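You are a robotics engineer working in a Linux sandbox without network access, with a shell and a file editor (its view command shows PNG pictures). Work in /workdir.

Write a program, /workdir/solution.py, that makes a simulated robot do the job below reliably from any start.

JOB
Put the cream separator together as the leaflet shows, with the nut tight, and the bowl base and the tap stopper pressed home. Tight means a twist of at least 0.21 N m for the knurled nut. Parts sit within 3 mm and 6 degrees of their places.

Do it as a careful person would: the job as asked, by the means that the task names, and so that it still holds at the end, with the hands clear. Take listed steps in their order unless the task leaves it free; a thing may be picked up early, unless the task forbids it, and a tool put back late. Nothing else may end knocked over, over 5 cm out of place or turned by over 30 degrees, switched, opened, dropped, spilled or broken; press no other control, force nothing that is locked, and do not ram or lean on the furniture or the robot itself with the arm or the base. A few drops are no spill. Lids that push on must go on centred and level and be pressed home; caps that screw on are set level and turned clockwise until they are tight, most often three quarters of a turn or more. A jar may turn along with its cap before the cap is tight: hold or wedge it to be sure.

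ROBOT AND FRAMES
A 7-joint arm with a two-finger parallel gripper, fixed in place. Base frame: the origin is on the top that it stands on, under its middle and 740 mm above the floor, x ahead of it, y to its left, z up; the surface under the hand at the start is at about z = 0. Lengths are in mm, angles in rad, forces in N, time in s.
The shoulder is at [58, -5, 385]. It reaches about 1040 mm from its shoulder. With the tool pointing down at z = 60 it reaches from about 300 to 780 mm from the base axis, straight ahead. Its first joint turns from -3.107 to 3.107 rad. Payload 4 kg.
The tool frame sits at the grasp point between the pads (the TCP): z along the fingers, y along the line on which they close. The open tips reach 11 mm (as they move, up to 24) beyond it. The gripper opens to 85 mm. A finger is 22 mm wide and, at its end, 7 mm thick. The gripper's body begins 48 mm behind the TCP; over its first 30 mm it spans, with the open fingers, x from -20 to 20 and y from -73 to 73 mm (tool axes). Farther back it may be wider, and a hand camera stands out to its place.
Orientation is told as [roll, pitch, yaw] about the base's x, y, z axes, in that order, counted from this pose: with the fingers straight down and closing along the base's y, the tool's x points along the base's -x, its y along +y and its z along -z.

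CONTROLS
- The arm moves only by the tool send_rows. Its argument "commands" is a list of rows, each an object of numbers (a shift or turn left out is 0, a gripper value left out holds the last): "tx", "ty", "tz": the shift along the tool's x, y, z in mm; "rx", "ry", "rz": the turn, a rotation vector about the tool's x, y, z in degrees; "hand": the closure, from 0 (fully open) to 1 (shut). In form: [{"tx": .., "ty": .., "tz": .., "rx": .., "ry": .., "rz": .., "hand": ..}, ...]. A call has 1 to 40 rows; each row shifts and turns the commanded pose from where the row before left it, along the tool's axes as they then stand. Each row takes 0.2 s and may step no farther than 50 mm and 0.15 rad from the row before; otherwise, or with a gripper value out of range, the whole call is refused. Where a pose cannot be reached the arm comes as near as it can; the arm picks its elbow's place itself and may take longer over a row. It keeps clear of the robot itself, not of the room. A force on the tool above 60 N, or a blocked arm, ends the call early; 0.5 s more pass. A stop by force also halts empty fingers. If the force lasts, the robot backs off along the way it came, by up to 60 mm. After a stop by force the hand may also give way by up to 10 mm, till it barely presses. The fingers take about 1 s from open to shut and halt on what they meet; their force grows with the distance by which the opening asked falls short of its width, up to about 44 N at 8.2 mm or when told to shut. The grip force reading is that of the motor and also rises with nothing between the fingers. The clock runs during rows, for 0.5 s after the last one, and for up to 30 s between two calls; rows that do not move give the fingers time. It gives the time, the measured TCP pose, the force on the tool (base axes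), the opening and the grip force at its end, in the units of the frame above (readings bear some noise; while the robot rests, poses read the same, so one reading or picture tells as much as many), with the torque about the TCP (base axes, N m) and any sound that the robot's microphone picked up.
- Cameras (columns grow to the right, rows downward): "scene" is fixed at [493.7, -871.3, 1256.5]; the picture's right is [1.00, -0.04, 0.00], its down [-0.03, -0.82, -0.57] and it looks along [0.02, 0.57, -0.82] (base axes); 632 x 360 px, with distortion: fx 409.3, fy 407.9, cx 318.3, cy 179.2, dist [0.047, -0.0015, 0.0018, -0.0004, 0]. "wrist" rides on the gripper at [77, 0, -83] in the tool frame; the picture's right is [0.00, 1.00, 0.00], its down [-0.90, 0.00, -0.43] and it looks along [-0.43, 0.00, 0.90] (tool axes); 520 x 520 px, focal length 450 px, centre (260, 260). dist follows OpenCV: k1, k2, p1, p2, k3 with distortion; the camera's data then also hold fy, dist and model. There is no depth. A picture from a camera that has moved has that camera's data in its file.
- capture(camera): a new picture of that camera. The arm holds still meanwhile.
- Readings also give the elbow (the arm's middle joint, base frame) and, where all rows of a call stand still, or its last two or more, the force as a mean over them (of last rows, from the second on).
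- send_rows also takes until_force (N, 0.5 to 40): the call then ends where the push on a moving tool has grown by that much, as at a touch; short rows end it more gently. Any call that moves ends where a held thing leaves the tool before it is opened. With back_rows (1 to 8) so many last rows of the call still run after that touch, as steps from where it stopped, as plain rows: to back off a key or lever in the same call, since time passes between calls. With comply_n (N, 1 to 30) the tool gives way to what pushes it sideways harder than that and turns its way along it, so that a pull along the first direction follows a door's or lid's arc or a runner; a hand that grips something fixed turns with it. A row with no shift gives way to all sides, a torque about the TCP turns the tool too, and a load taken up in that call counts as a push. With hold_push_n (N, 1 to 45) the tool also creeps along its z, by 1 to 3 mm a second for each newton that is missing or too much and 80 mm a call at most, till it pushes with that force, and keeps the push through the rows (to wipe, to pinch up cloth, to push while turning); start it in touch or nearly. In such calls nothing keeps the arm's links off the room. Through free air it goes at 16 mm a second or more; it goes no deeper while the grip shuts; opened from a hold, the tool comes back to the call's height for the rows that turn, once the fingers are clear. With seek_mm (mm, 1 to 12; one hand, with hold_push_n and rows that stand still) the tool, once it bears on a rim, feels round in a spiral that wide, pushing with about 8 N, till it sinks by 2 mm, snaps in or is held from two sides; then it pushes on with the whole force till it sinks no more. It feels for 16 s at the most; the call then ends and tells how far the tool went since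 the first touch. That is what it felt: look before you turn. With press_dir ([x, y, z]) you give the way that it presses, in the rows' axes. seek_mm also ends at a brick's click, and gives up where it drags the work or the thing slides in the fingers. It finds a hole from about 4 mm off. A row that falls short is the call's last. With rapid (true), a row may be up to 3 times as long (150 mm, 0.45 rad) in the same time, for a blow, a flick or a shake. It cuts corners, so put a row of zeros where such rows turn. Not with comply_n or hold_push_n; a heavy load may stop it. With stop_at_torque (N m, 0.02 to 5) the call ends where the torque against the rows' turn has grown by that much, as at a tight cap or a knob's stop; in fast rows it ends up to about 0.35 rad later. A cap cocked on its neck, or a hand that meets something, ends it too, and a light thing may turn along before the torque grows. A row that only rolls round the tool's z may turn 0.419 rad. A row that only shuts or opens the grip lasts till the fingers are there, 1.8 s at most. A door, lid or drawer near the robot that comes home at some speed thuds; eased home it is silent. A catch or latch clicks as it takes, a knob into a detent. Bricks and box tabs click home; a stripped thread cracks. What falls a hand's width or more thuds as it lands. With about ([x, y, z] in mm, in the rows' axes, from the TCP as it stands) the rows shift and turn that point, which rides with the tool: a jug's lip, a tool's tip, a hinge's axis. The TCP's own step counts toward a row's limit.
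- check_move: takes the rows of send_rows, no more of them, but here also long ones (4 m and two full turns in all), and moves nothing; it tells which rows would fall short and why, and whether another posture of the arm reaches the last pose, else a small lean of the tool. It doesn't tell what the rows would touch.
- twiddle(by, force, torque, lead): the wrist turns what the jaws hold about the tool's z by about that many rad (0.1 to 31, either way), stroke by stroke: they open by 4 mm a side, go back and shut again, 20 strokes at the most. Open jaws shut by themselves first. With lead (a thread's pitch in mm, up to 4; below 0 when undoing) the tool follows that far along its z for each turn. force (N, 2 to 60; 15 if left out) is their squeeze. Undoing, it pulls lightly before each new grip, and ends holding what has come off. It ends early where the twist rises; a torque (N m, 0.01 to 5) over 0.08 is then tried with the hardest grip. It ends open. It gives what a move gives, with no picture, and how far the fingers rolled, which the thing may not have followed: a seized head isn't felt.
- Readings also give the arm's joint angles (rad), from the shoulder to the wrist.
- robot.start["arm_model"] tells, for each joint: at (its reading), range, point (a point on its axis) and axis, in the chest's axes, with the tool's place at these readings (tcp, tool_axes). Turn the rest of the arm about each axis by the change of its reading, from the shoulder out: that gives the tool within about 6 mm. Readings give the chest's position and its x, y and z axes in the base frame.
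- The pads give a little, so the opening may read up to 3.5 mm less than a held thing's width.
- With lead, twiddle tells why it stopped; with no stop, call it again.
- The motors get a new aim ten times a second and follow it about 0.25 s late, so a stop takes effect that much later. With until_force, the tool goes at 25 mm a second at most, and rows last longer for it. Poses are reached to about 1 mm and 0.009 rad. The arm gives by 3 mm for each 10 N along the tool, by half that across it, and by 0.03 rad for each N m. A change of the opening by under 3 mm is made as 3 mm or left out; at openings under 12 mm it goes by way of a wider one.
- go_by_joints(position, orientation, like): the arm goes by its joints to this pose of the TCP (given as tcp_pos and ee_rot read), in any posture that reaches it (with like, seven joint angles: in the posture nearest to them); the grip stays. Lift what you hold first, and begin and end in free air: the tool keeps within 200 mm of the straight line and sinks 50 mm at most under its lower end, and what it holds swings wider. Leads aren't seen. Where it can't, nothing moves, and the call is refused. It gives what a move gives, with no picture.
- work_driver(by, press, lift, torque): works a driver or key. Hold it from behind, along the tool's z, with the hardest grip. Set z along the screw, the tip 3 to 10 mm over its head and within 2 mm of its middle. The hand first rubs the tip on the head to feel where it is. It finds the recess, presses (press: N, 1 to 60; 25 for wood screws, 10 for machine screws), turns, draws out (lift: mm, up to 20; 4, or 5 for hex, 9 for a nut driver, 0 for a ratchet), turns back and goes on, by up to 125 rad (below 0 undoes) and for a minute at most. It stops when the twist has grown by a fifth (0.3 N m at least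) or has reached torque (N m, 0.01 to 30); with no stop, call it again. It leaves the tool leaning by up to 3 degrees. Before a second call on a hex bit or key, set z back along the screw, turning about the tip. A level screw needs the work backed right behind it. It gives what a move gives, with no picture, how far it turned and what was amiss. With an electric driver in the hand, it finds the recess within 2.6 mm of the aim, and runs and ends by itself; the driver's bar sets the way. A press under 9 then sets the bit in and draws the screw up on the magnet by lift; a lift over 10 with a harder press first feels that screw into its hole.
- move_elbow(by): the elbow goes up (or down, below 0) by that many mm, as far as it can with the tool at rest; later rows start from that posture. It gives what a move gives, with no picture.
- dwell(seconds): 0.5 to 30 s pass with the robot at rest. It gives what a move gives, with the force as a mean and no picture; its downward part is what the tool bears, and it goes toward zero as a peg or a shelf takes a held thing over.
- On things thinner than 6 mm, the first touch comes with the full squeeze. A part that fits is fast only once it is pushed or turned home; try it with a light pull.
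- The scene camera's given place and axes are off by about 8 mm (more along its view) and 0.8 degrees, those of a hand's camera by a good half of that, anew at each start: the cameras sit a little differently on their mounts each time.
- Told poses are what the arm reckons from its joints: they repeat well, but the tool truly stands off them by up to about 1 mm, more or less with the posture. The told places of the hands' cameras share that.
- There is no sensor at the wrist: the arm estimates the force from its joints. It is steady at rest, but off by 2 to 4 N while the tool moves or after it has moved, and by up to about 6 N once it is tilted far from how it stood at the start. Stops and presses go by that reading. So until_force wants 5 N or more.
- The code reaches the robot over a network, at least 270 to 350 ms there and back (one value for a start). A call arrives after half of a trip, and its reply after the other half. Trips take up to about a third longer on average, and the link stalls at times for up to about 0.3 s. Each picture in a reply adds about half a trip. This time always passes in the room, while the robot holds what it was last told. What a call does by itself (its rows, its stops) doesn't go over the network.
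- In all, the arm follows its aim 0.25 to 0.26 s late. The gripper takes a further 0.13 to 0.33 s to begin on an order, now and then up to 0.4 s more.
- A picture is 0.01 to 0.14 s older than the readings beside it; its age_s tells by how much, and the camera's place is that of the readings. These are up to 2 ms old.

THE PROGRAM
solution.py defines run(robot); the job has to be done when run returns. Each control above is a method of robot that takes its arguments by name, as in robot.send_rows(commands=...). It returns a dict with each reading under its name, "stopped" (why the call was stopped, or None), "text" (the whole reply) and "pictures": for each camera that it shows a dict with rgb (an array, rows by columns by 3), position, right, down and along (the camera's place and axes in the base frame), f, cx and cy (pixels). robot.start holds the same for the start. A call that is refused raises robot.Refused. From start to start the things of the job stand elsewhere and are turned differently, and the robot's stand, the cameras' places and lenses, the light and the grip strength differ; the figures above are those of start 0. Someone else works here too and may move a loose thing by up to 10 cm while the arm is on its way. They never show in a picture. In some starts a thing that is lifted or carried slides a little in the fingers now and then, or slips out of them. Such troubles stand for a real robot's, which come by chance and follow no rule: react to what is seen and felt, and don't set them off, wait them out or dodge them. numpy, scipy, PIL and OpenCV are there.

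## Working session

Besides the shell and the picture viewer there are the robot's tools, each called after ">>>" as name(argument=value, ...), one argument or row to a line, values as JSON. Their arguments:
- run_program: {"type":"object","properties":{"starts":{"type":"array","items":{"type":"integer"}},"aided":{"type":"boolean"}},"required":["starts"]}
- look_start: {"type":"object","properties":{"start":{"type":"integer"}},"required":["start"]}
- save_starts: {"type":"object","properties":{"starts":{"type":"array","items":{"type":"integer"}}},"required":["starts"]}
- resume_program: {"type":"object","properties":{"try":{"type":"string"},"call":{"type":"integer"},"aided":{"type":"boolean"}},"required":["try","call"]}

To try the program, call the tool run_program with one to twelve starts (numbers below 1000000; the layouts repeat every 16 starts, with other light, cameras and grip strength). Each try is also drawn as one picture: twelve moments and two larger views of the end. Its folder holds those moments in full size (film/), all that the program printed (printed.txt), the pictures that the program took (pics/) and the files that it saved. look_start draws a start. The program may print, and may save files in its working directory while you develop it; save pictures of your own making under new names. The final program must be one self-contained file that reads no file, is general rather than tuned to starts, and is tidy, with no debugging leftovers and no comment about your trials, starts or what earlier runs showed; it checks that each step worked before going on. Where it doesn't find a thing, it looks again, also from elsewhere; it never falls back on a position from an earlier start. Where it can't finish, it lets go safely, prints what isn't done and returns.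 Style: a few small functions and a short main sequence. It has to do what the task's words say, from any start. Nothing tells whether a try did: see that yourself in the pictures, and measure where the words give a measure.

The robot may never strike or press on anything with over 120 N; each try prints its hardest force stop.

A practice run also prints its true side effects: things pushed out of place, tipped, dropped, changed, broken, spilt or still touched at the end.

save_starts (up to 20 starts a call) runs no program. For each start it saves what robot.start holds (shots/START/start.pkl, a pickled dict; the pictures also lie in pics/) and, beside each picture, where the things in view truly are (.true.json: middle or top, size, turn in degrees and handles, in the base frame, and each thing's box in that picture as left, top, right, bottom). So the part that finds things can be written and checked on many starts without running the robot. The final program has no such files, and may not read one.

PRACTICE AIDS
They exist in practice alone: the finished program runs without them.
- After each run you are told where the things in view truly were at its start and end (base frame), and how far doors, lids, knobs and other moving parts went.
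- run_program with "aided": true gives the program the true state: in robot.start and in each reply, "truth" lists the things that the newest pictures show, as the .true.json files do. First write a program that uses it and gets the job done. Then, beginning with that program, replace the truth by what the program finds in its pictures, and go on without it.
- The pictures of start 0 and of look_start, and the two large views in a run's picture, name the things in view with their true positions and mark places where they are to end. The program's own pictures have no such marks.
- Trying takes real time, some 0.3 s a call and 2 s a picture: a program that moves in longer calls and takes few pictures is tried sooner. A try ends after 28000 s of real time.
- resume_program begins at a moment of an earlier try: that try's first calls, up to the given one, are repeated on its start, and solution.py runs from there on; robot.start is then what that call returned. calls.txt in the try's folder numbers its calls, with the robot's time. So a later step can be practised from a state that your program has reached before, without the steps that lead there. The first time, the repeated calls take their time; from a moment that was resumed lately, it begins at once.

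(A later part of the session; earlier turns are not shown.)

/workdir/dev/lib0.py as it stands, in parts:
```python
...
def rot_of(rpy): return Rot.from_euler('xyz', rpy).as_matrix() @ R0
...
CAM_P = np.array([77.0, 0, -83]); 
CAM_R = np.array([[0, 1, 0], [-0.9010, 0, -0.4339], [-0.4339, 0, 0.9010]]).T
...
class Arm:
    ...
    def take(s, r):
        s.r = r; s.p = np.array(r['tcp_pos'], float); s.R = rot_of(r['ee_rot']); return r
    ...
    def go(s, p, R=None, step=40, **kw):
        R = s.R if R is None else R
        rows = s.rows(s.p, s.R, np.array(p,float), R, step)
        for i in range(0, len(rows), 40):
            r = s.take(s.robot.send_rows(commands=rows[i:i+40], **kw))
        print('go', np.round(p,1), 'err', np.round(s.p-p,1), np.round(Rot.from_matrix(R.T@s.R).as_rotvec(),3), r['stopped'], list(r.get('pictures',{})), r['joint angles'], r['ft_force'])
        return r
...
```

View /workdir/tmp/leaf0.png

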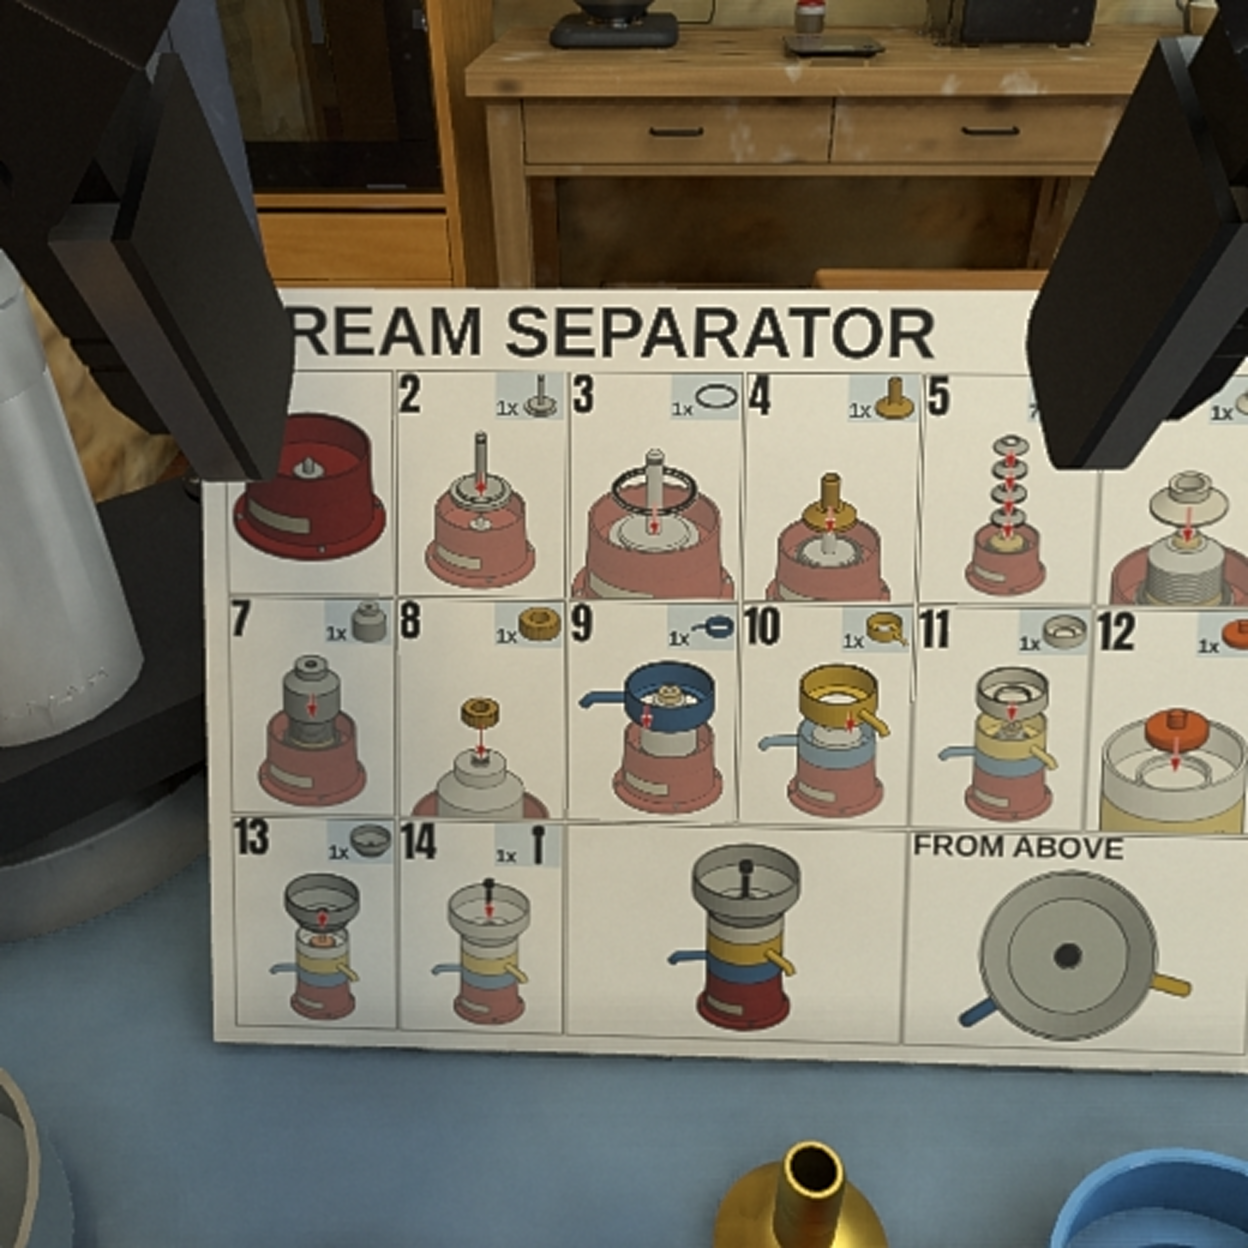

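View /workdir/runs/005_start0/film.png

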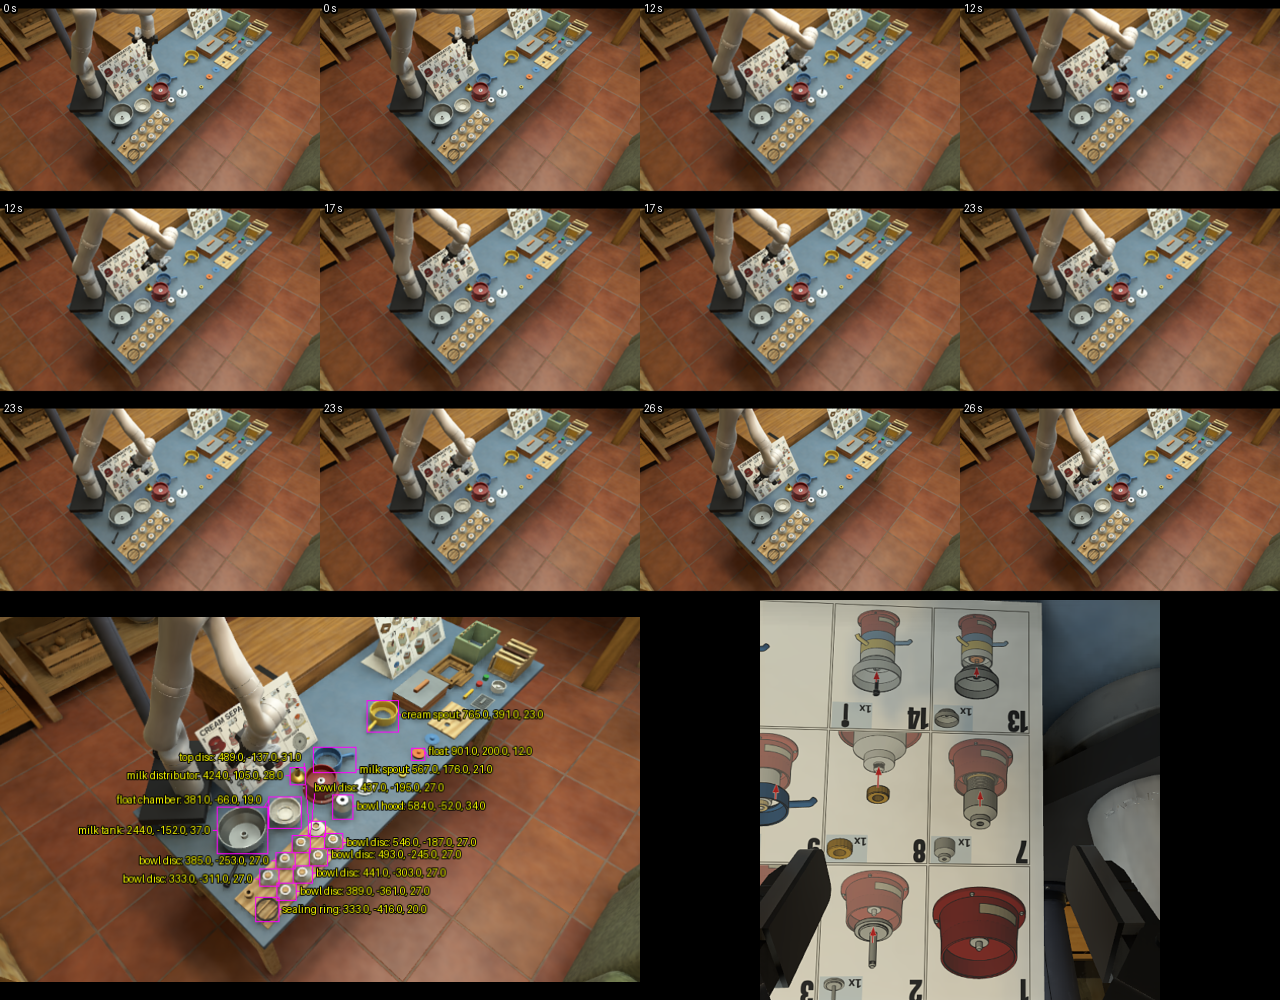

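View /workdir/tmp/leaf4.png

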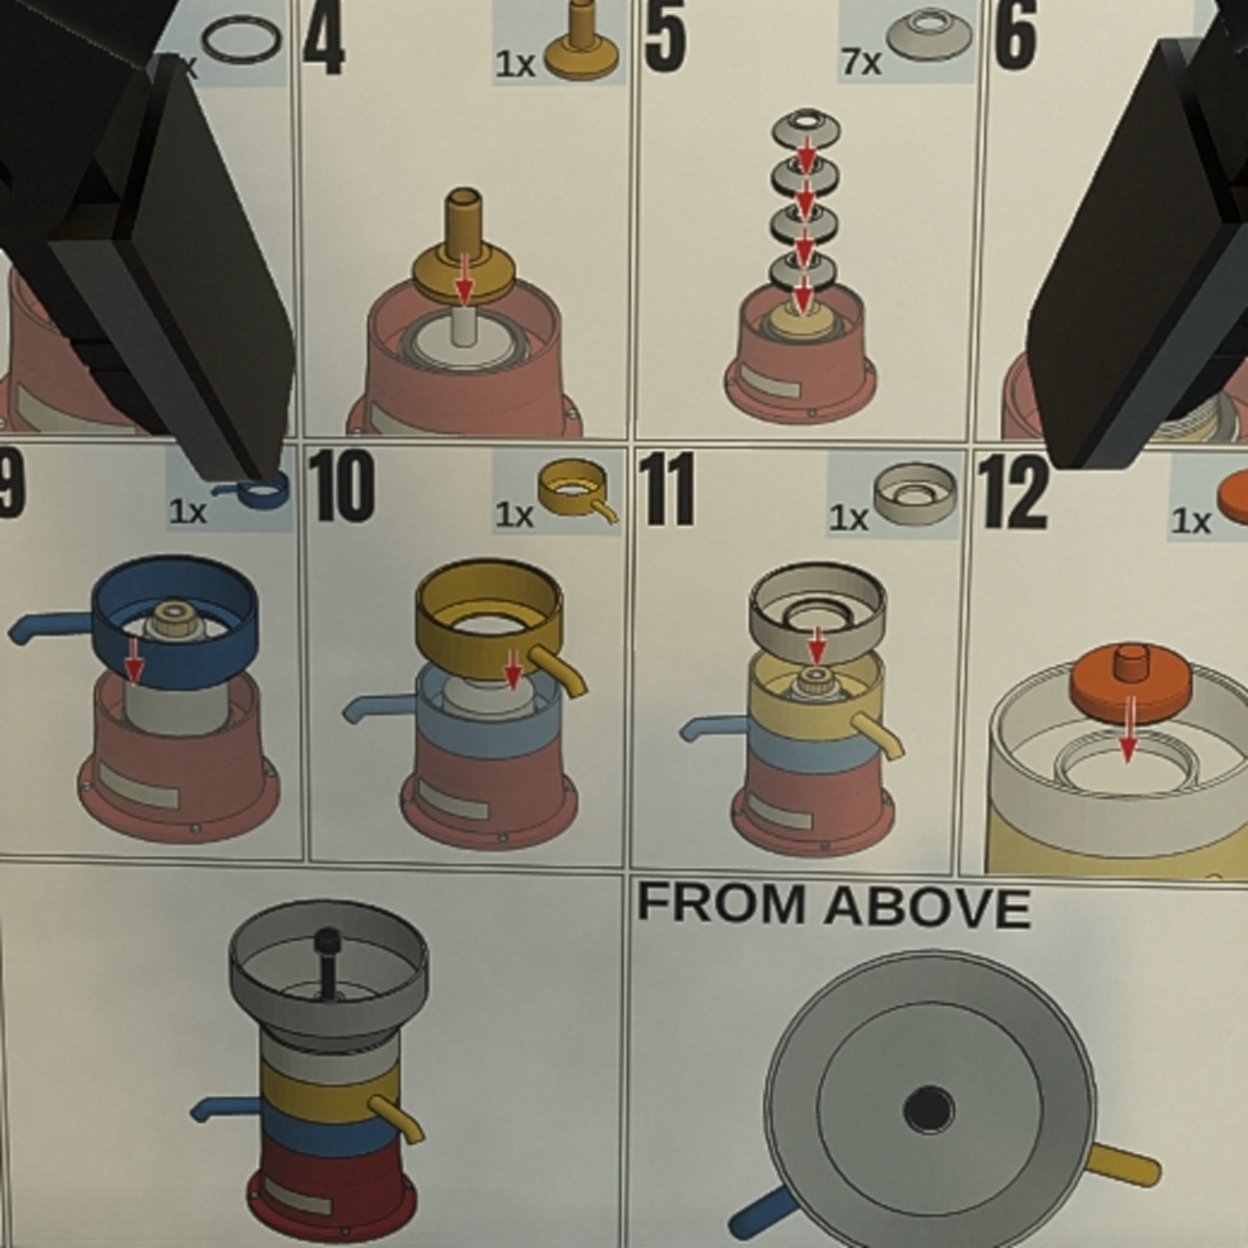

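View /workdir/tmp/leaf5.png

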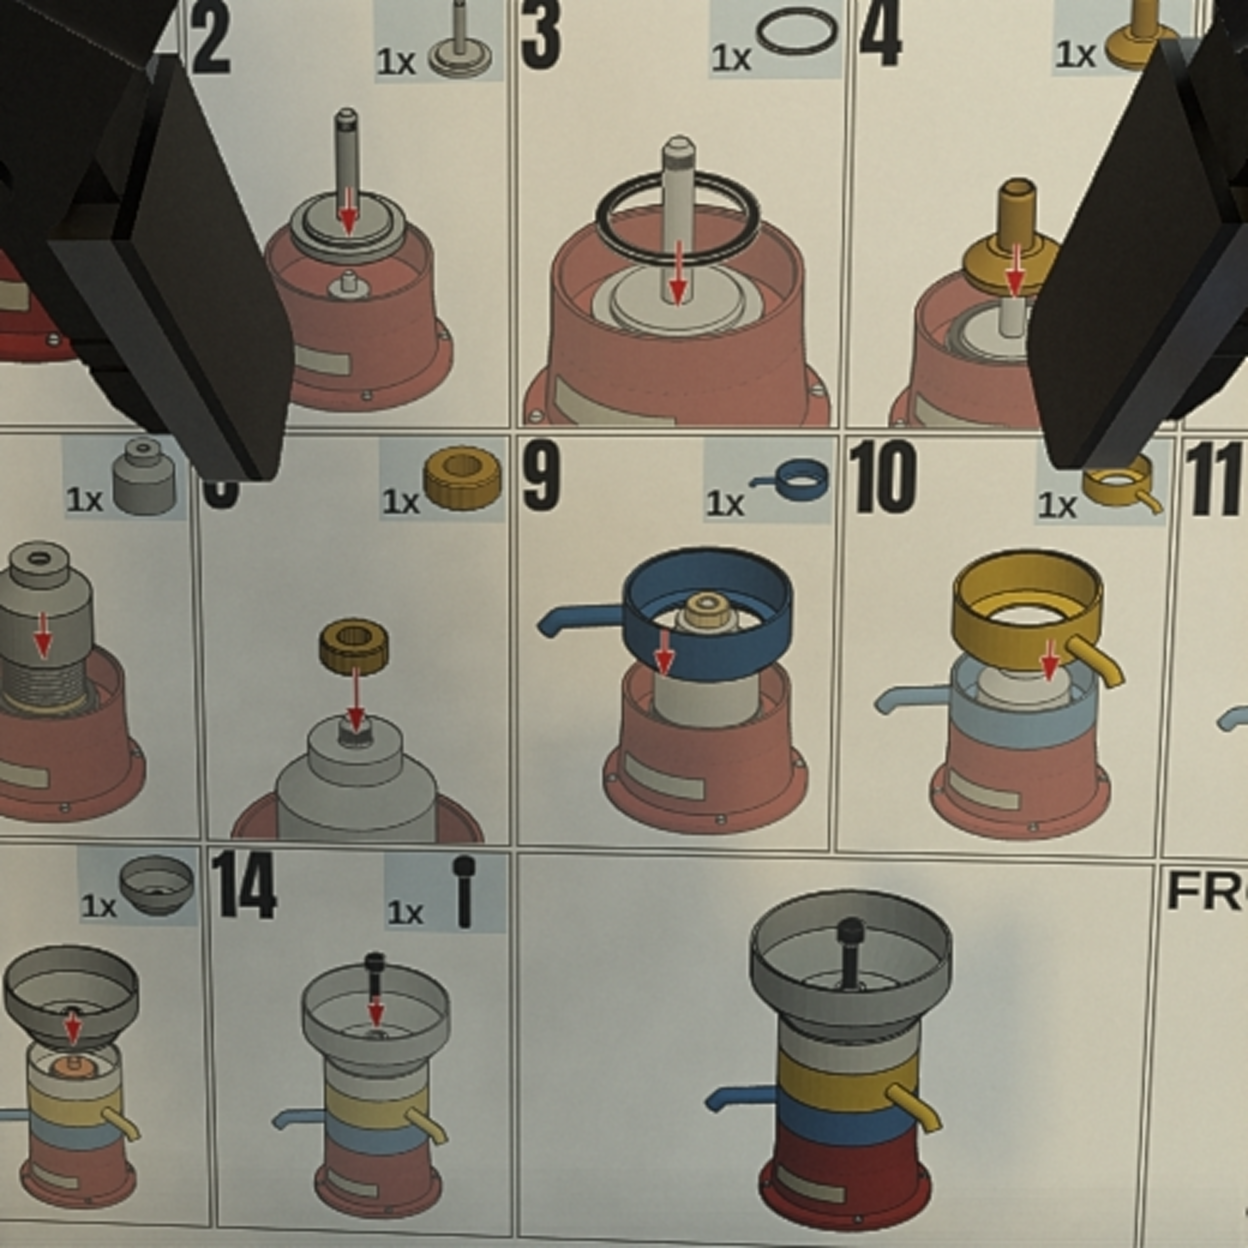

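View /workdir/tmp/leaf2.png

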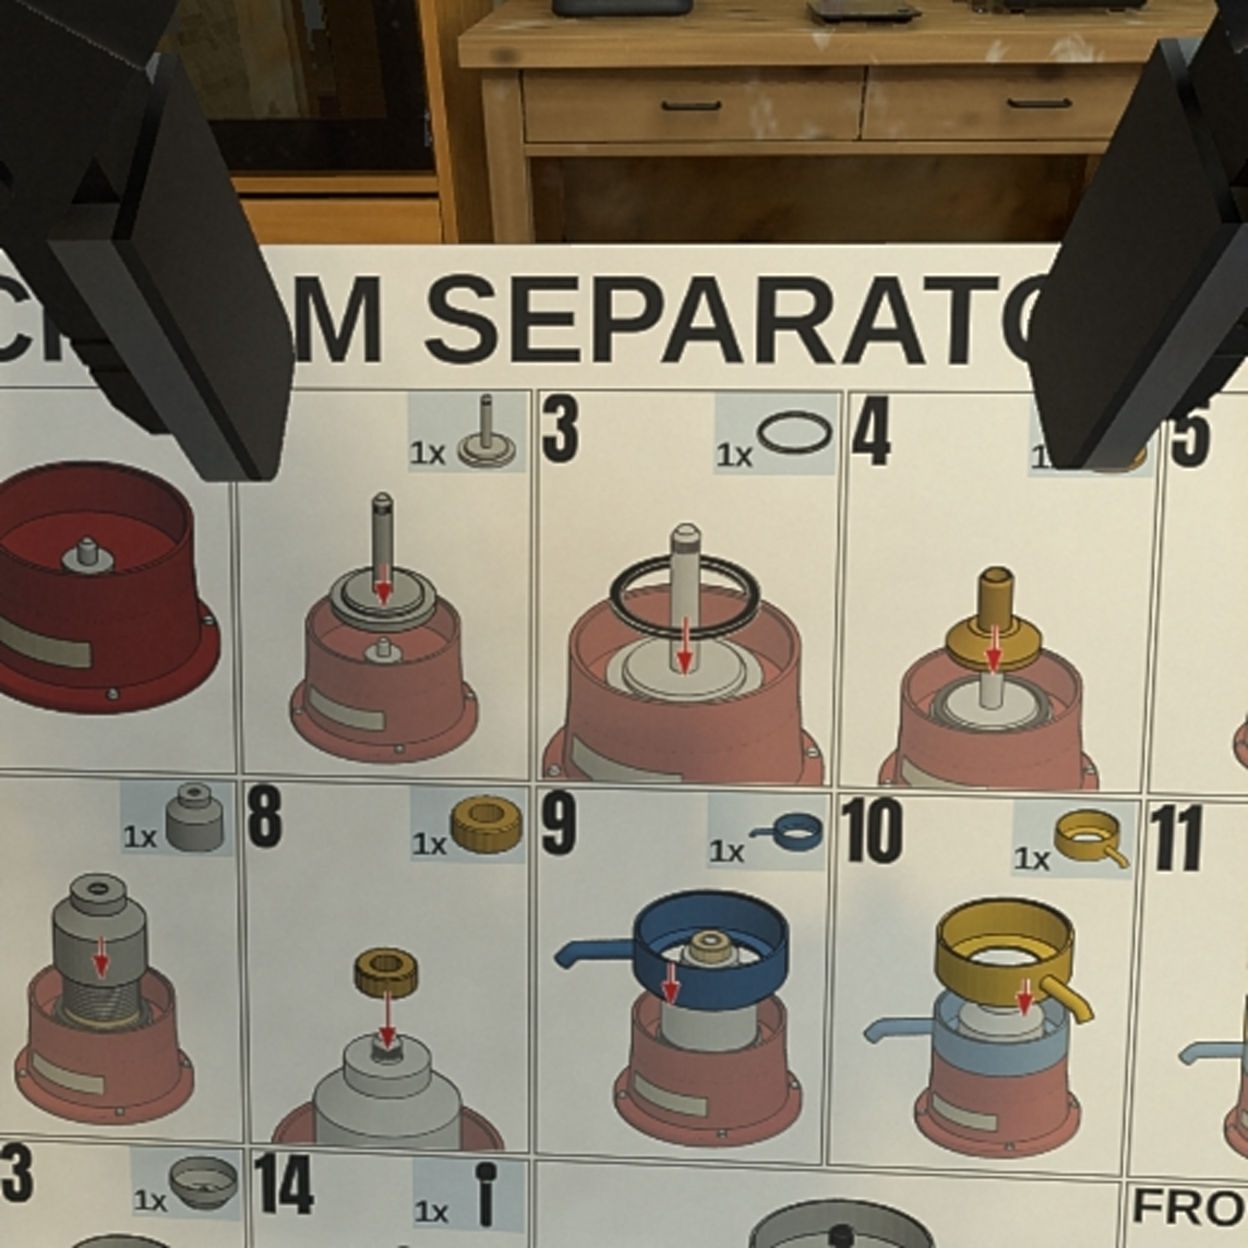

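View /workdir/tmp/leaf3.png

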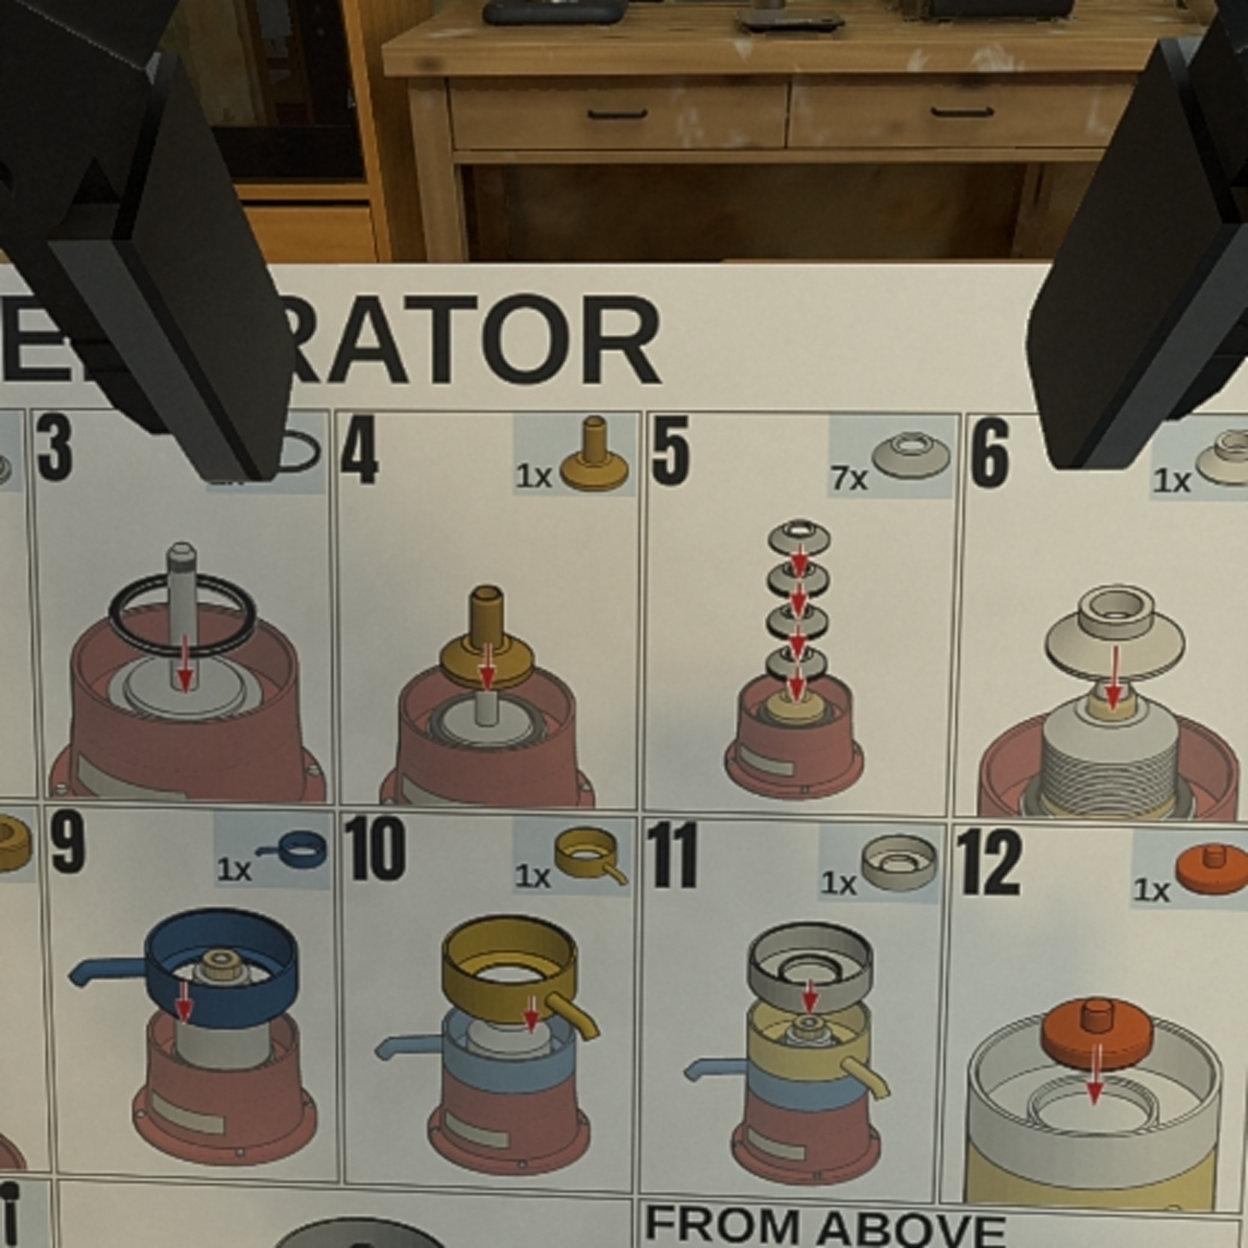

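```bash
cd /workdir; cat > dev/lib1.py <<'EOF'
def tool_R(p, swing, lean=0.0, lean_az=None):
    """swing 0: camera on the far side. lean: fingers lean outward."""
    az = np.arctan2(p[1], p[0]-60)
    R = rot_of([0,0,az+np.pi+swing])
    la = az if lean_az is None else lean_az
    return Rot.from_rotvec(lean*np.array([np.sin(la),-np.cos(la),0])).as_matrix() @ R
def swing_of(p,R):
    az = np.arctan2(p[1], p[0]-60)
    tilt = Rot.align_vectors([[0,0,-1]],[R[:,2]])[0].as_matrix()
    x = (tilt@R)[:,0]
    return (np.arctan2(x[1],x[0])-az+np.pi)%(2*np.pi)-np.pi
def glide(A, p, R, step=40, **kw):
    p=np.array(p,float)
    j7=A.r['joint angles'][6]
    s0=swing_of(A.p,A.R); s1=swing_of(p,R)
    if abs(s0)>2.5 and s0*j7>0: s0-=np.sign(s0)*2*np.pi
    def split(pp,RR,s):
        return Rot.from_matrix(RR@tool_R(pp,s).T).as_rotvec()
    t0=split(A.p,A.R,s0); t1=split(p,R,s1)
    n=int(max(1,np.ceil(np.linalg.norm(p-A.p)/step),np.ceil((abs(s1-s0)+np.linalg.norm(t1-t0)+np.linalg.norm(p-A.p)/400)/0.13)))
    rows=[];pp,RR=A.p,A.R
    for i in range(1,n+1):
        u=i/n; pn=A.p+(p-A.p)*u
        Rn=Rot.from_rotvec(t0+(t1-t0)*u).as_matrix()@tool_R(pn,s0+(s1-s0)*u)
        rows+=A.rows(pp,RR,pn,Rn,49,0.148); pp,RR=pn,Rn
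    for i in range(0,len(rows),40):
        r=A.take(A.robot.send_rows(commands=rows[i:i+40],**kw))
    print('glide', np.round(p,1), 'err', np.round(A.p-p,1), np.round(Rot.from_matrix(R.T@A.R).as_rotvec(),3), r['stopped'], r['joint angles'], r['ft_force'])
    return r
LOG=[]
def snap(A,name):
    r=A.robot.capture(camera='wrist')
    LOG.append(dict(name=name,pic=r['pictures']['wrist'],r={k:v for k,v in A.r.items() if k!='pictures'},truth=r.get('truth')))
    pickle.dump(LOG,open('log.pkl','wb'))
def view(A,c,dist,swing,lean=0.0,lean_az=None):
    c=np.array(c,float)
    R=tool_R(c,swing,lean,lean_az)
    a=R@CAM_R[:,2]
    p=c-a*dist-R@CAM_P
    return glide(A,p,R)
EOF
cat dev/lib0.py dev/kin.py dev/lib1.py > solution.py; cat >> solution.py <<'EOF'
def run(robot):
    A = Arm(robot)
    p=np.array([520,-50,330.]); R=tool_R(p,-1.5)
    glide(A,p,R)
    for i in range(3):
        A.take(robot.send_rows(commands=[dict(tx=0)])); print('zero',A.p-p,A.r['ee_rot'])
    for i in range(3): A.go(p,R)
    for d in (0.2,0.2,0.2,0.2,0.5,0.5,1,1,-0.2,-0.2,-0.2,-0.5,-0.5,-1,-1):
        p0=A.p; A.take(robot.send_rows(commands=[dict(tx=d)])); print(d,np.round(A.R.T@(A.p-p0),2),A.r['ee_rot'],A.r['ft_force'])
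    snap(A,'open')
    for h in (0.15,0.3,0.5,0.7,0.85,1.0,0):
        A.take(robot.send_rows(commands=[dict(hand=h)])); print(h,A.r['gripper_width'],A.r['grip_force'],A.r['clock']); snap(A,f'hand{h}')
    for sw in (-2.4,-1.2,0,1.2,2.4):
        view(A,[430,-260,25],380,sw); snap(A,'rack')
    for sw in (2.4,1.2,0,-1.2,-2.4):
        view(A,[515,30,50],330,sw); snap(A,'housing')
    for c,name in (([660,30,40],'base'),([424,105,30],'distributor'),([584,-52,40],'hood'),([567,176,20],'milk'),([381,-66,20],'chamber'),([244,-152,40],'tank'),([489,-137,30],'top'),([333,-416,20],'ring'),([210,-330,10],'stopper')):
        for sw,lean in ((-2.4,0.5),(-2.4,0),(-1.0,0),(0.3,0)) if name not in('tank','chamber','distributor') else ((-2.0,0),(-1.0,0),(0.0,0),(0.0,-0.4)):
            view(A,c,270 if name not in ('tank','distributor') else 310,sw,lean); snap(A,name)
        glide(A,A.p*[1,1,0]+[0,0,300],A.R)
EOF
```

```text
(no output)
```

>>> run_program(
  starts=[0],
  aided=true,
)

```text
start 0: the program ran to its end; ended at 195 s after 138 calls; force stops 0; side effects: none; picture: runs/006_start0/film.png
truly, at the start (base frame, mm): sealing ring middle [333.0, -416.0, 20.0], turned 48.0 degrees; milk distributor middle [424.0, 105.0, 28.0], turned 39.0 degrees; bowl disc middle [389.0, -361.0, 27.0], turned 48.0 degrees; bowl disc middle [441.0, -303.0, 27.0], turned 48.0 degrees; bowl disc middle [493.0, -245.0, 27.0], turned 48.0 degrees; bowl disc middle [546.0, -187.0, 27.0], turned 48.0 degrees; bowl disc middle [333.0, -311.0, 27.0], turned 48.0 degrees; bowl disc middle [385.0, -253.0, 27.0], turned 48.0 degrees; bowl disc middle [437.0, -195.0, 27.0], turned 48.0 degrees; top disc middle [489.0, -137.0, 31.0], turned 48.0 degrees; bowl hood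 middle [584.0, -52.0, 34.0], turned 51.0 degrees; milk spout middle [567.0, 176.0, 21.0], turned -72.0 degrees; cream spout middle [765.0, 391.0, 23.0], turned 140.0 degrees; float chamber middle [381.0, -66.0, 19.0], turned 47.0 degrees; float middle [901.0, 200.0, 12.0], turned 141.0 degrees; milk tank middle [244.0, -152.0, 37.0], turned 47.0 degrees
truly, at the end (base frame, mm): sealing ring middle [333.0, -416.0, 20.0], turned 48.0 degrees; milk distributor middle [424.0, 105.0, 28.0], turned 39.0 degrees; bowl disc middle [389.0, -361.0, 27.0], turned 48.0 degrees; bowl disc middle [441.0, -303.0, 27.0], turned 48.0 degrees; bowl disc middle [493.0, -245.0, 27.0], turned 48.0 degrees; bowl disc middle [546.0, -187.0, 27.0], turned 48.0 degrees; bowl disc middle [333.0, -311.0, 27.0], turned 48.0 degrees; bowl disc middle [385.0, -253.0, 27.0], turned 48.0 degrees; bowl disc middle [437.0, -195.0, 27.0], turned 48.0 degrees; top disc middle [489.0, -137.0, 31.0], turned 48.0 degrees; bowl hood middle [584.0, -52.0, 34.0], turned 51.0 degrees; milk spout middle [567.0, 176.0, 21.0], turned -72.0 degrees; cream spout middle [765.0, 391.0, 23.0], turned 140.0 degrees; float chamber middle [381.0, -66.0, 19.0], turned 47.0 degrees; float middle [901.0, 200.0, 12.0], turned 141.0 degrees; milk tank middle [244.0, -152.0, 37.0], turned 47.0 degrees
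.203] None [-0.522, 0.251, 0.232, 2.234, 3.054, -0.675, 3.063] [-2.1, 1.4, 0.1]
glide [ 282.4 -192.9  300. ] err [1.3 1.5 0.1] [-0.     0.001  0.   ] None [-0.18, 0.12, 0.59, 2.129, 3.06, -0.923, 3.061] [-1.1, 0.5, -0.5]
glide [ 382.8 -131.6  156.5] err [-19.2 -12.7  28.3] [-0.087  0.062 -0.357] None [-1.403, 1.018, -1.501, 2.527, 1.726, 1.038, 2.679] [-1.0, 0.6, -0.7]
glide [ 452.5 -153.8  190.3] err [ 0.1 -0.1 -0.8] [0.    0.    0.004] None [-1.115, 1.072, -1.367, 1.871, 1.131, 1.255, 2.937] [-1.3, 1.0, 0.2]
glide [ 499.4 -175.8  190.3] err [-36.9  16.8   1.1] [-1.000e-03 -3.000e-03  1.099e+00] None [-1.002, 1.665, -2.04, 1.833, 1.539, 2.046, 3.058] [-1.9, -0.3, 0.8]
glide [ 529.2 -137.4  190.3] err [-66.7 -21.6   1. ] [-1.000e-03 -2.000e-03  2.399e+00] None [-1.002, 1.665, -2.039, 1.833, 1.539, 2.046, 3.058] [-1.9, -0.3, 0.9]
glide [ 462.5 -159.   300. ] err [ -1.1   1.4 -12.1] [ 0.004 -0.     0.002] None [-1.0, 1.438, -2.086, 1.721, 1.342, 2.053, 3.063] [-0.8, 1.7, -0.9]
glide [ 253.9 -344.9  146.5] err [-0.5  0.7 -1.6] [-0.004 -0.004  0.003] None [-1.906, 1.593, -1.689, 2.485, 1.991, 1.644, 2.353] [-0.1, 0.3, 0.4]
glide [ 294.1 -406.1  180.3] err [ 0.4 -0.1  0.2] [-0.002  0.002  0.001] None [-1.721, 1.463, -1.74, 1.712, 1.436, 1.723, 2.882] [-1.3, 1.3, 0.4]
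glide [ 316.7 -452.7  180.3] err [-19.5  40.8  -0.4] [ 3.000e-03 -1.000e-03  1.213e+00] None [-1.646, 1.663, -1.997, 1.695, 1.616, 2.002, 3.061] [-1.6, 1.6, -0.4]
glide [ 364.  -441.6  180.3] err [-67.   29.6  -0.3] [1.000e-03 3.000e-03 2.513e+00] None [-1.646, 1.662, -1.995, 1.695, 1.616, 2.002, 3.061] [-1.6, 1.5, -0.3]
glide [ 297. -412.  300.] err [ 0.8  1.9 -9.1] [0.003 0.    0.005] None [-1.625, 1.435, -2.061, 1.571, 1.422, 2.058, 3.06] [-1.3, -0.6, -1.2]
glide [ 142.8 -247.6  136.5] err [ 46.7 -49.6  46.5] [-0.104  0.104 -0.129] None [-1.963, 1.421, -1.868, 2.531, 1.588, 1.674, 2.297] [-0.7, 0.2, -0.6]
glide [ 173.1 -314.3  170.3] err [0.3 0.1 0.2] [-0.003  0.005 -0.003] None [-2.014, 1.475, -1.801, 2.166, 1.354, 1.709, 2.564] [-0.1, 1.0, 0.3]
glide [ 188.2 -363.7  170.3] err [-8.7 31.   0.2] [-0.001 -0.003  0.873] None [-1.908, 1.716, -2.044, 2.112, 1.447, 2.047, 3.067] [-0.7, 1.3, 0.7]
glide [ 236.7 -360.   170.3] err [-57.5  28.5   0.3] [ 2.000e-03 -4.000e-03  2.173e+00] None [-1.908, 1.716, -2.044, 2.115, 1.445, 2.046, 3.063] [-0.7, 0.5, 1.0]
glide [ 179.2 -331.5  300. ] err [ 1.9  2.  -0.3] [ 0.005  0.003 -0.   ] None [-1.902, 1.405, -2.175, 1.948, 1.155, 2.049, 3.067] [-0.1, 0.0, -1.5]
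```

```bash
cd /workdir; head -75 runs/006_start0/printed.txt
```

```text
glide [520. -50. 330.] err [-23.   46.2  12.2] [ 0.001 -0.003  0.501] None [-0.637, 1.304, -2.08, 1.6, 1.253, 2.049, 3.063] [0.6, 0.3, -0.9]
zero [-22.9  46.6  12.6] [-0.002, 0.0, 1.033]
zero [-22.9  46.6  12.5] [-0.002, 0.0, 1.031]
zero [-22.9  46.6  12.5] [-0.002, 0.0, 1.031]
go [520. -50. 330.] err [-23.9  46.8  12.6] [ 0.002 -0.001  0.502] None [] [-0.637, 1.302, -2.079, 1.602, 1.251, 2.047, 3.061] [0.9, -0.1, -0.5]
go [520. -50. 330.] err [-23.8  46.6  11.5] [0.002 0.001 0.502] None [] [-0.637, 1.304, -2.077, 1.604, 1.251, 2.046, 3.06] [0.7, -0.5, -0.4]
go [520. -50. 330.] err [-24.2  46.9  11.4] [ 0.008 -0.002  0.494] None [] [-0.641, 1.304, -2.079, 1.613, 1.253, 2.044, 3.061] [0.4, 0.5, -0.3]
0.2 [-0.09  0.05  0.1 ] [-0.007, -0.004, 1.039] [0.4, 0.5, -0.3]
0.2 [0. 0. 0.] [-0.007, -0.004, 1.039] [0.4, 0.5, -0.3]
0.2 [ 1.1 -0.3 -0.1] [-0.007, -0.004, 1.039] [0.2, 1.0, 0.1]
0.2 [-0.09  0.05  0.1 ] [-0.007, -0.004, 1.039] [0.1, 1.0, 0.1]
0.5 [0. 0. 0.] [-0.007, -0.004, 1.039] [0.2, 1.0, 0.1]
0.5 [ 1.69  0.51 -0.11] [-0.007, -0.004, 1.039] [-0.1, 1.0, -0.5]
1 [-0.09  0.05  0.1 ] [-0.007, -0.004, 1.039] [-0.2, 1.0, -0.5]
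1 [1.22 0.1  0.09] [-0.007, -0.004, 1.039] [-0.1, 1.3, -0.7]
-0.2 [0.  0.  0.1] [-0.007, -0.004, 1.039] [0.0, 1.3, -0.7]
-0.2 [-0.  -0.  -0.1] [-0.007, -0.004, 1.039] [0.0, 1.3, -0.7]
-0.2 [0. 0. 0.] [-0.007, -0.004, 1.039] [-0.1, 1.3, -0.7]
-0.5 [-0.99 -0.11  0.  ] [-0.007, -0.004, 1.039] [-0.7, 0.9, -0.9]
-0.5 [ 0.22 -0.02 -0.1 ] [-0.007, -0.004, 1.039] [-0.6, 1.1, -0.9]
-1 [-1.68 -0.29  0.21] [-0.007, -0.004, 1.039] [-0.2, 0.7, -0.5]
-1 [-1.03  0.61 -0.  ] [-0.007, -0.004, 1.039] [-0.4, 0.9, -0.2]
0.15 72.4 0.0 26.4
0.3 59.1 0.1 28.4
0.5 42.3 0.0 30.5
0.7 25.2 0.0 32.4
0.85 12.2 0.1 34.3
1.0 0.0 32.4 36.2
0 85.0 0.0 39.0
glide [ 342.8 -271.3  284.4] err [-0.7 -0.5 -0.3] [-0.002 -0.     0.003] None [-1.524, 1.264, -1.911, 1.845, 1.171, 1.796, 2.847] [-0.2, 0.4, -1.6]
glide [ 409.  -345.3  284.4] err [-50.9  58.8   0.2] [ 0.001 -0.002  0.94 ] None [-1.408, 1.443, -2.096, 1.782, 1.311, 2.047, 3.06] [-1.9, 0.1, -0.5]
glide [ 501.9 -310.5  284.4] err [-143.7   24.8    0.2] [2.000e-03 3.000e-03 2.133e+00] None [-1.407, 1.442, -2.096, 1.785, 1.311, 2.047, 3.063] [-1.7, 0.0, -0.7]
glide [ 503.1 -211.3  284.4] err [-1.451e+02 -7.330e+01 -1.000e-01] [ 0.    -0.003 -2.95 ] None [-1.407, 1.442, -2.094, 1.787, 1.309, 2.046, 3.06] [-1.7, -0.3, -0.5]
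glide [ 411.1 -174.2  284.4] err [-5.280e+01 -1.094e+02  1.000e-01] [ 0.002 -0.003 -1.759] None [-1.405, 1.442, -2.096, 1.789, 1.307, 2.046, 3.065] [-2.1, -0.7, -0.5]
glide [463.4  71.4 264.3] err [-104.3 -353.5   20.1] [ 0.008 -0.    -1.086] None [-1.401, 1.438, -2.094, 1.794, 1.309, 2.046, 3.061] [-1.7, -0.3, -0.8]
glide [534.9  93.1 264.3] err [-175.8 -372.4   19.8] [ 0.007 -0.006 -2.295] None [-1.398, 1.438, -2.094, 1.799, 1.304, 2.044, 3.061] [-1.0, -0.6, -1.3]
glide [581.   34.4 264.3] err [-221.4 -310.6   19. ] [-0.004  0.018  2.774] None [-1.393, 1.436, -2.093, 1.812, 1.304, 2.04, 3.061] [-0.7, -0.2, -1.0]
glide [543.  -30.  264.3] err [-180.4 -241.6   18.7] [0.004 0.012 1.557] None [-1.377, 1.443, -2.1, 1.813, 1.306, 2.051, 3.06] [-2.1, -0.6, 0.1]
glide [469.2 -17.8 264.3] err [-1.   1.  -0.3] [ 0.007  0.002 -0.003] None [-0.796, 1.248, -1.812, 1.829, 1.199, 1.712, 2.854] [-1.1, 0.7, -1.6]
glide [558.7  -2.2 166.5] err [ 0.4 -0.5 -0.6] [-0.007 -0.004  0.001] None [-0.831, 1.468, -1.627, 2.145, 1.932, 1.41, 2.578] [-0.7, -0.7, -1.6]
glide [631.8   1.4 200.3] err [-0.7  0.1  1.6] [0.003 0.005 0.001] None [0.314, 0.86, 0.597, 1.33, 2.651, -1.1, 1.133] [-1.1, 1.2, -1.6]
glide [683.4  -2.7 200.3] err [-0.6  0.5 -0.8] [ 0.002  0.002 -0.004] None [0.194, 0.948, 0.452, 1.084, 2.749, -1.187, 2.431] [-2.0, 0.8, -0.8]
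glide [697.7  43.8 200.3] err [ -3.8 -13.9  -0.1] [-0.002 -0.     0.426] None [0.087, 0.953, 0.098, 1.005, 3.058, -1.187, 3.067] [-1.5, -0.1, -1.4]
glide [693.9  29.9 300. ] err [-0.4  0.8  1.1] [-0.     0.002  0.001] None [0.093, 0.873, 0.119, 0.843, 3.051, -1.429, 3.063] [-1.3, 0.8, -1.0]
glide [415.5  48.1 226.3] err [0.1 0.4 0.1] [ 0.004 -0.003  0.005] None [0.625, 0.422, 0.654, 2.082, 2.761, -0.749, 1.686] [-0.4, 0.5, 0.0]
glide [467.3  67.1 226.3] err [ 0.1 -0.  -0.1] [-0.003 -0.007 -0.001] None [0.426, 0.49, 0.374, 1.89, 2.899, -0.813, 2.499] [-1.1, 0.1, -1.5]
glide [479.3 120.9 226.3] err [-3.5 -7.8 -0.9] [-0.005 -0.002  0.174] None [0.368, 0.508, 0.141, 1.829, 3.054, -0.813, 3.065] [-1.6, 0.0, -1.6]
glide [548.3 140.9 188.4] err [-66.7 -23.7  34.8] [0.025 0.368 0.164] None [0.37, 0.539, 0.14, 1.78, 3.056, -0.859, 3.065] [-2.1, 0.2, 0.1]
glide [481.6 117.2 300. ] err [ 0.2 -0.1  0.6] [0.001 0.004 0.   ] None [0.407, 0.428, 0.19, 1.676, 3.061, -1.075, 3.065] [-0.8, -1.0, -1.8]
glide [479.  -68.8 166.5] err [-0.7 -0.6 -0.8] [-0.003  0.007  0.002] None [-0.67, 0.646, -0.642, 2.388, 2.33, 0.435, 1.712] [-0.6, -0.1, -0.9]
glide [551.9 -76.1 200.3] err [-0.1  0.1  0.7] [0.002 0.003 0.001] None [0.332, 0.78, 0.812, 1.637, 2.499, -1.011, 1.332] [-1.9, 0.3, -0.4]
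glide [602.3 -87.8 200.3] err [-0.5  0.3 -1. ] [-0.002 -0.001 -0.002] None [0.08, 0.791, 0.433, 1.426, 2.782, -1.007, 2.478] [-2.1, 0.5, -0.3]
glide [623.3 -44.  200.3] err [ -6.9 -13.8   0.3] [0.002 0.001 0.446] None [-0.051, 0.782, 0.099, 1.374, 3.056, -0.988, 3.065] [-0.2, 0.7, -1.6]
glide [616.4 -57.8 300. ] err [ 0.1  0.3 -1.2] [-0.     0.     0.002] None [-0.042, 0.674, 0.117, 1.241, 3.063, -1.23, 3.056] [-2.0, 0.1, -0.8]
glide [478.8 116.7 146.5] err [ 0.4 -0.5 -1.3] [-0.     0.002 -0.003] None [-0.262, 0.756, -0.693, 2.367, 2.344, 0.534, 1.74] [-0.7, -0.3, -2.2]
glide [547.9 140.7 180.3] err [-0.2  0.2  1.1] [ 0.005  0.002 -0.002] None [0.764, 0.838, 0.824, 1.621, 2.442, -0.998, 1.365] [-0.6, -0.2, -0.9]
glide [598.6 151.2 180.3] err [-0.3  0.4  0.9] [-0.002 -0.002  0.003] None [0.531, 0.843, 0.473, 1.396, 2.726, -1.004, 2.505] [-3.1, 0.0, -0.5]
glide [599.3 199.8 180.3] err [ -0.3 -15.3   0.2] [0.002 0.    0.446] None [0.377, 0.831, 0.091, 1.344, 3.06, -0.97, 3.061] [-0.4, -0.6, -1.0]
glide [599.  184.5 300. ] err [-0.2 -0.1 -1. ] [ 0.    -0.002  0.002] None [0.382, 0.7, 0.106, 1.19, 3.068, -1.257, 3.053] [-1.8, 0.2, 0.7]
glide [357.3 -98.4 180.3] err [ 1.5 -0.  -2. ] [ 0.004 -0.007  0.002] None [0.182, 0.48, 0.674, 2.274, 2.552, -0.557, 1.887] [-1.9, 1.0, -0.1]
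glide [ 395.4 -103.5  180.3] err [0.4 0.4 0.9] [-0.005  0.004 -0.   ] None [0.002, 0.485, 0.396, 2.142, 2.815, -0.574, 2.569] [-1.0, -0.2, -1.2]
glide [420.3 -74.1 180.3] err [-4.4 -4.1 -0.2] [ 0.004 -0.002  0.178] None [-0.145, 0.489, 0.103, 2.094, 3.044, -0.564, 3.081] [-1.3, 1.4, -1.9]
glide [478.4 -86.  152. ] err [-56.8   9.3  26. ] [0.042 0.369 0.176] None [-0.143, 0.513, 0.101, 2.053, 3.04, -0.609, 3.075] [-1.6, 1.6, -2.2]
glide [421.6 -76.7 300. ] err [0.6 0.6 0.9] [ 0.007 -0.005 -0.001] None [-0.073, 0.29, 0.188, 1.885, 3.061, -1.007, 3.06] [-2.6, 0.5, -1.7]
glide [ 192.2 -177.1  236.3] err [-0.3 -1.8  0.2] [ 0.     0.004 -0.003] None [-0.269, 0.106, 0.735, 2.449, 3.025, -0.618, 1.55] [-1.1, -0.7, 0.0]
glide [ 237.1 -209.1  236.3] err [-0.  -0.2 -0.2] [0.004 0.    0.002] None [-0.445, 0.211, 0.503, 2.309, 2.969, -0.653, 2.525] [-1.7, 1.3, -0.5]
glide [ 288.3 -188.6  236.3] err [-9.1 -2.8 -0.3] [-0.004 -0.     0.201] None [-0.52, 0.236, 0.232, 2.251, 3.061, -0.663, 3.06] [-2.0, 1.0, -0.6]
glide [ 343.8 -234.4  198.4] err [-61.4  41.5  36.2] [0.039 0.386 0.203] None [-0.522, 0.251, 0.232, 2.234, 3.054, -0.675, 3.063] [-2.1, 1.4, 0.1]
glide [ 282.4 -192.9  300. ] err [1.3 1.5 0.1] [-0.     0.001  0.   ] None [-0.18, 0.12, 0.59, 2.129, 3.06, -0.923, 3.061] [-1.1, 0.5, -0.5]
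glide [ 382.8 -131.6  156.5] err [-19.2 -12.7  28.3] [-0.087  0.062 -0.357] None [-1.403, 1.018, -1.501, 2.527, 1.726, 1.038, 2.679] [-1.0, 0.6, -0.7]
glide [ 452.5 -153.8  190.3] err [ 0.1 -0.1 -0.8] [0.    0.    0.004] None [-1.115, 1.072, -1.367, 1.871, 1.131, 1.255, 2.937] [-1.3, 1.0, 0.2]
glide [ 499.4 -175.8  190.3] err [-36.9  16.8   1.1] [-1.000e-03 -3.000e-03  1.099e+00] None [-1.002, 1.665, -2.04, 1.833, 1.539, 2.046, 3.058] [-1.9, -0.3, 0.8]
glide [ 529.2 -137.4  190.3] err [-66.7 -21.6   1. ] [-1.000e-03 -2.000e-03  2.399e+00] None [-1.002, 1.665, -2.039, 1.833, 1.539, 2.046, 3.058] [-1.9, -0.3, 0.9]
glide [ 462.5 -159.   300. ] err [ -1.1   1.4 -12.1] [ 0.004 -0.     0.002] None [-1.0, 1.438, -2.086, 1.721, 1.342, 2.053, 3.063] [-0.8, 1.7, -0.9]
glide [ 253.9 -344.9  146.5] err [-0.5  0.7 -1.6] [-0.004 -0.004  0.003] None [-1.906, 1.593, -1.689, 2.485, 1.991, 1.644, 2.353] [-0.1, 0.3, 0.4]
```

```bash
cd /workdir; sed -i 's/if abs(s0)>2.5 and s0\*j7>0/if abs(s0)>2.0 and s0*j7<0/' dev/lib1.py
cat dev/lib0.py dev/kin.py dev/lib1.py > solution.py; cat >> solution.py <<'EOF'
def run(robot):
    A = Arm(robot)
    p=np.array([520,-50,330.]); R=tool_R(p,-1.5)
    glide(A,p,R)
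    for i in range(2):
        A.take(robot.send_rows(commands=[dict(tx=0)])); print('zero',A.p-p,A.r['ee_rot'])
    for i in range(6): A.go(p,R)
    for ax in ('tx','ty'):
      for d in (0.3,)*8+(-0.3,)*8:
        p0=A.p; A.take(robot.send_rows(commands=[{ax:d}])); print(d,np.round(A.R.T@(A.p-p0),2),A.r['ee_rot'],A.r['joint angles'])
    for sw in (-2.4,-1.2,0,1.2,2.4):
        view(A,[430,-260,25],380,sw); snap(A,'rack')
    for sw in (2.4,1.2,0,-1.2,-2.4):
        view(A,[515,30,50],330,sw); snap(A,'housing')
    for c,name in (([660,30,40],'base'),([790,90,5],'nut'),([424,105,30],'distributor'),([584,-52,40],'hood'),([567,176,20],'milk'),([381,-66,20],'chamber'),([244,-152,40],'tank'),([489,-137,30],'top'),([333,-416,20],'ring'),([210,-330,10],'stopper')):
        vs=((-2.6,0.5),(-2.4,0),(-1.0,0),(0.3,0))
        if name in('tank','chamber','distributor','stopper'): vs=((-2.0,0),(-1.0,0),(0.0,0),(0.0,-0.4))
        if name=='nut': vs=((-2.7,0.6),(-2.0,0.3),(-2.7,0.1))
        for sw,lean in vs:
            view(A,c,dict(tank=310,distributor=290,nut=220).get(name,250),sw,lean); snap(A,name)
        glide(A,A.p*[1,1,0]+[0,0,300],A.R)
    for c,name in (([765,391,20],'cream'),([901,200,10],'float')):
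        for sw,lean in ((2.7,0.7),(2.0,0.5),(2.7,0.3)):
            view(A,c,260,-sw,lean); snap(A,name)
EOF
```

```text
(no output)
```

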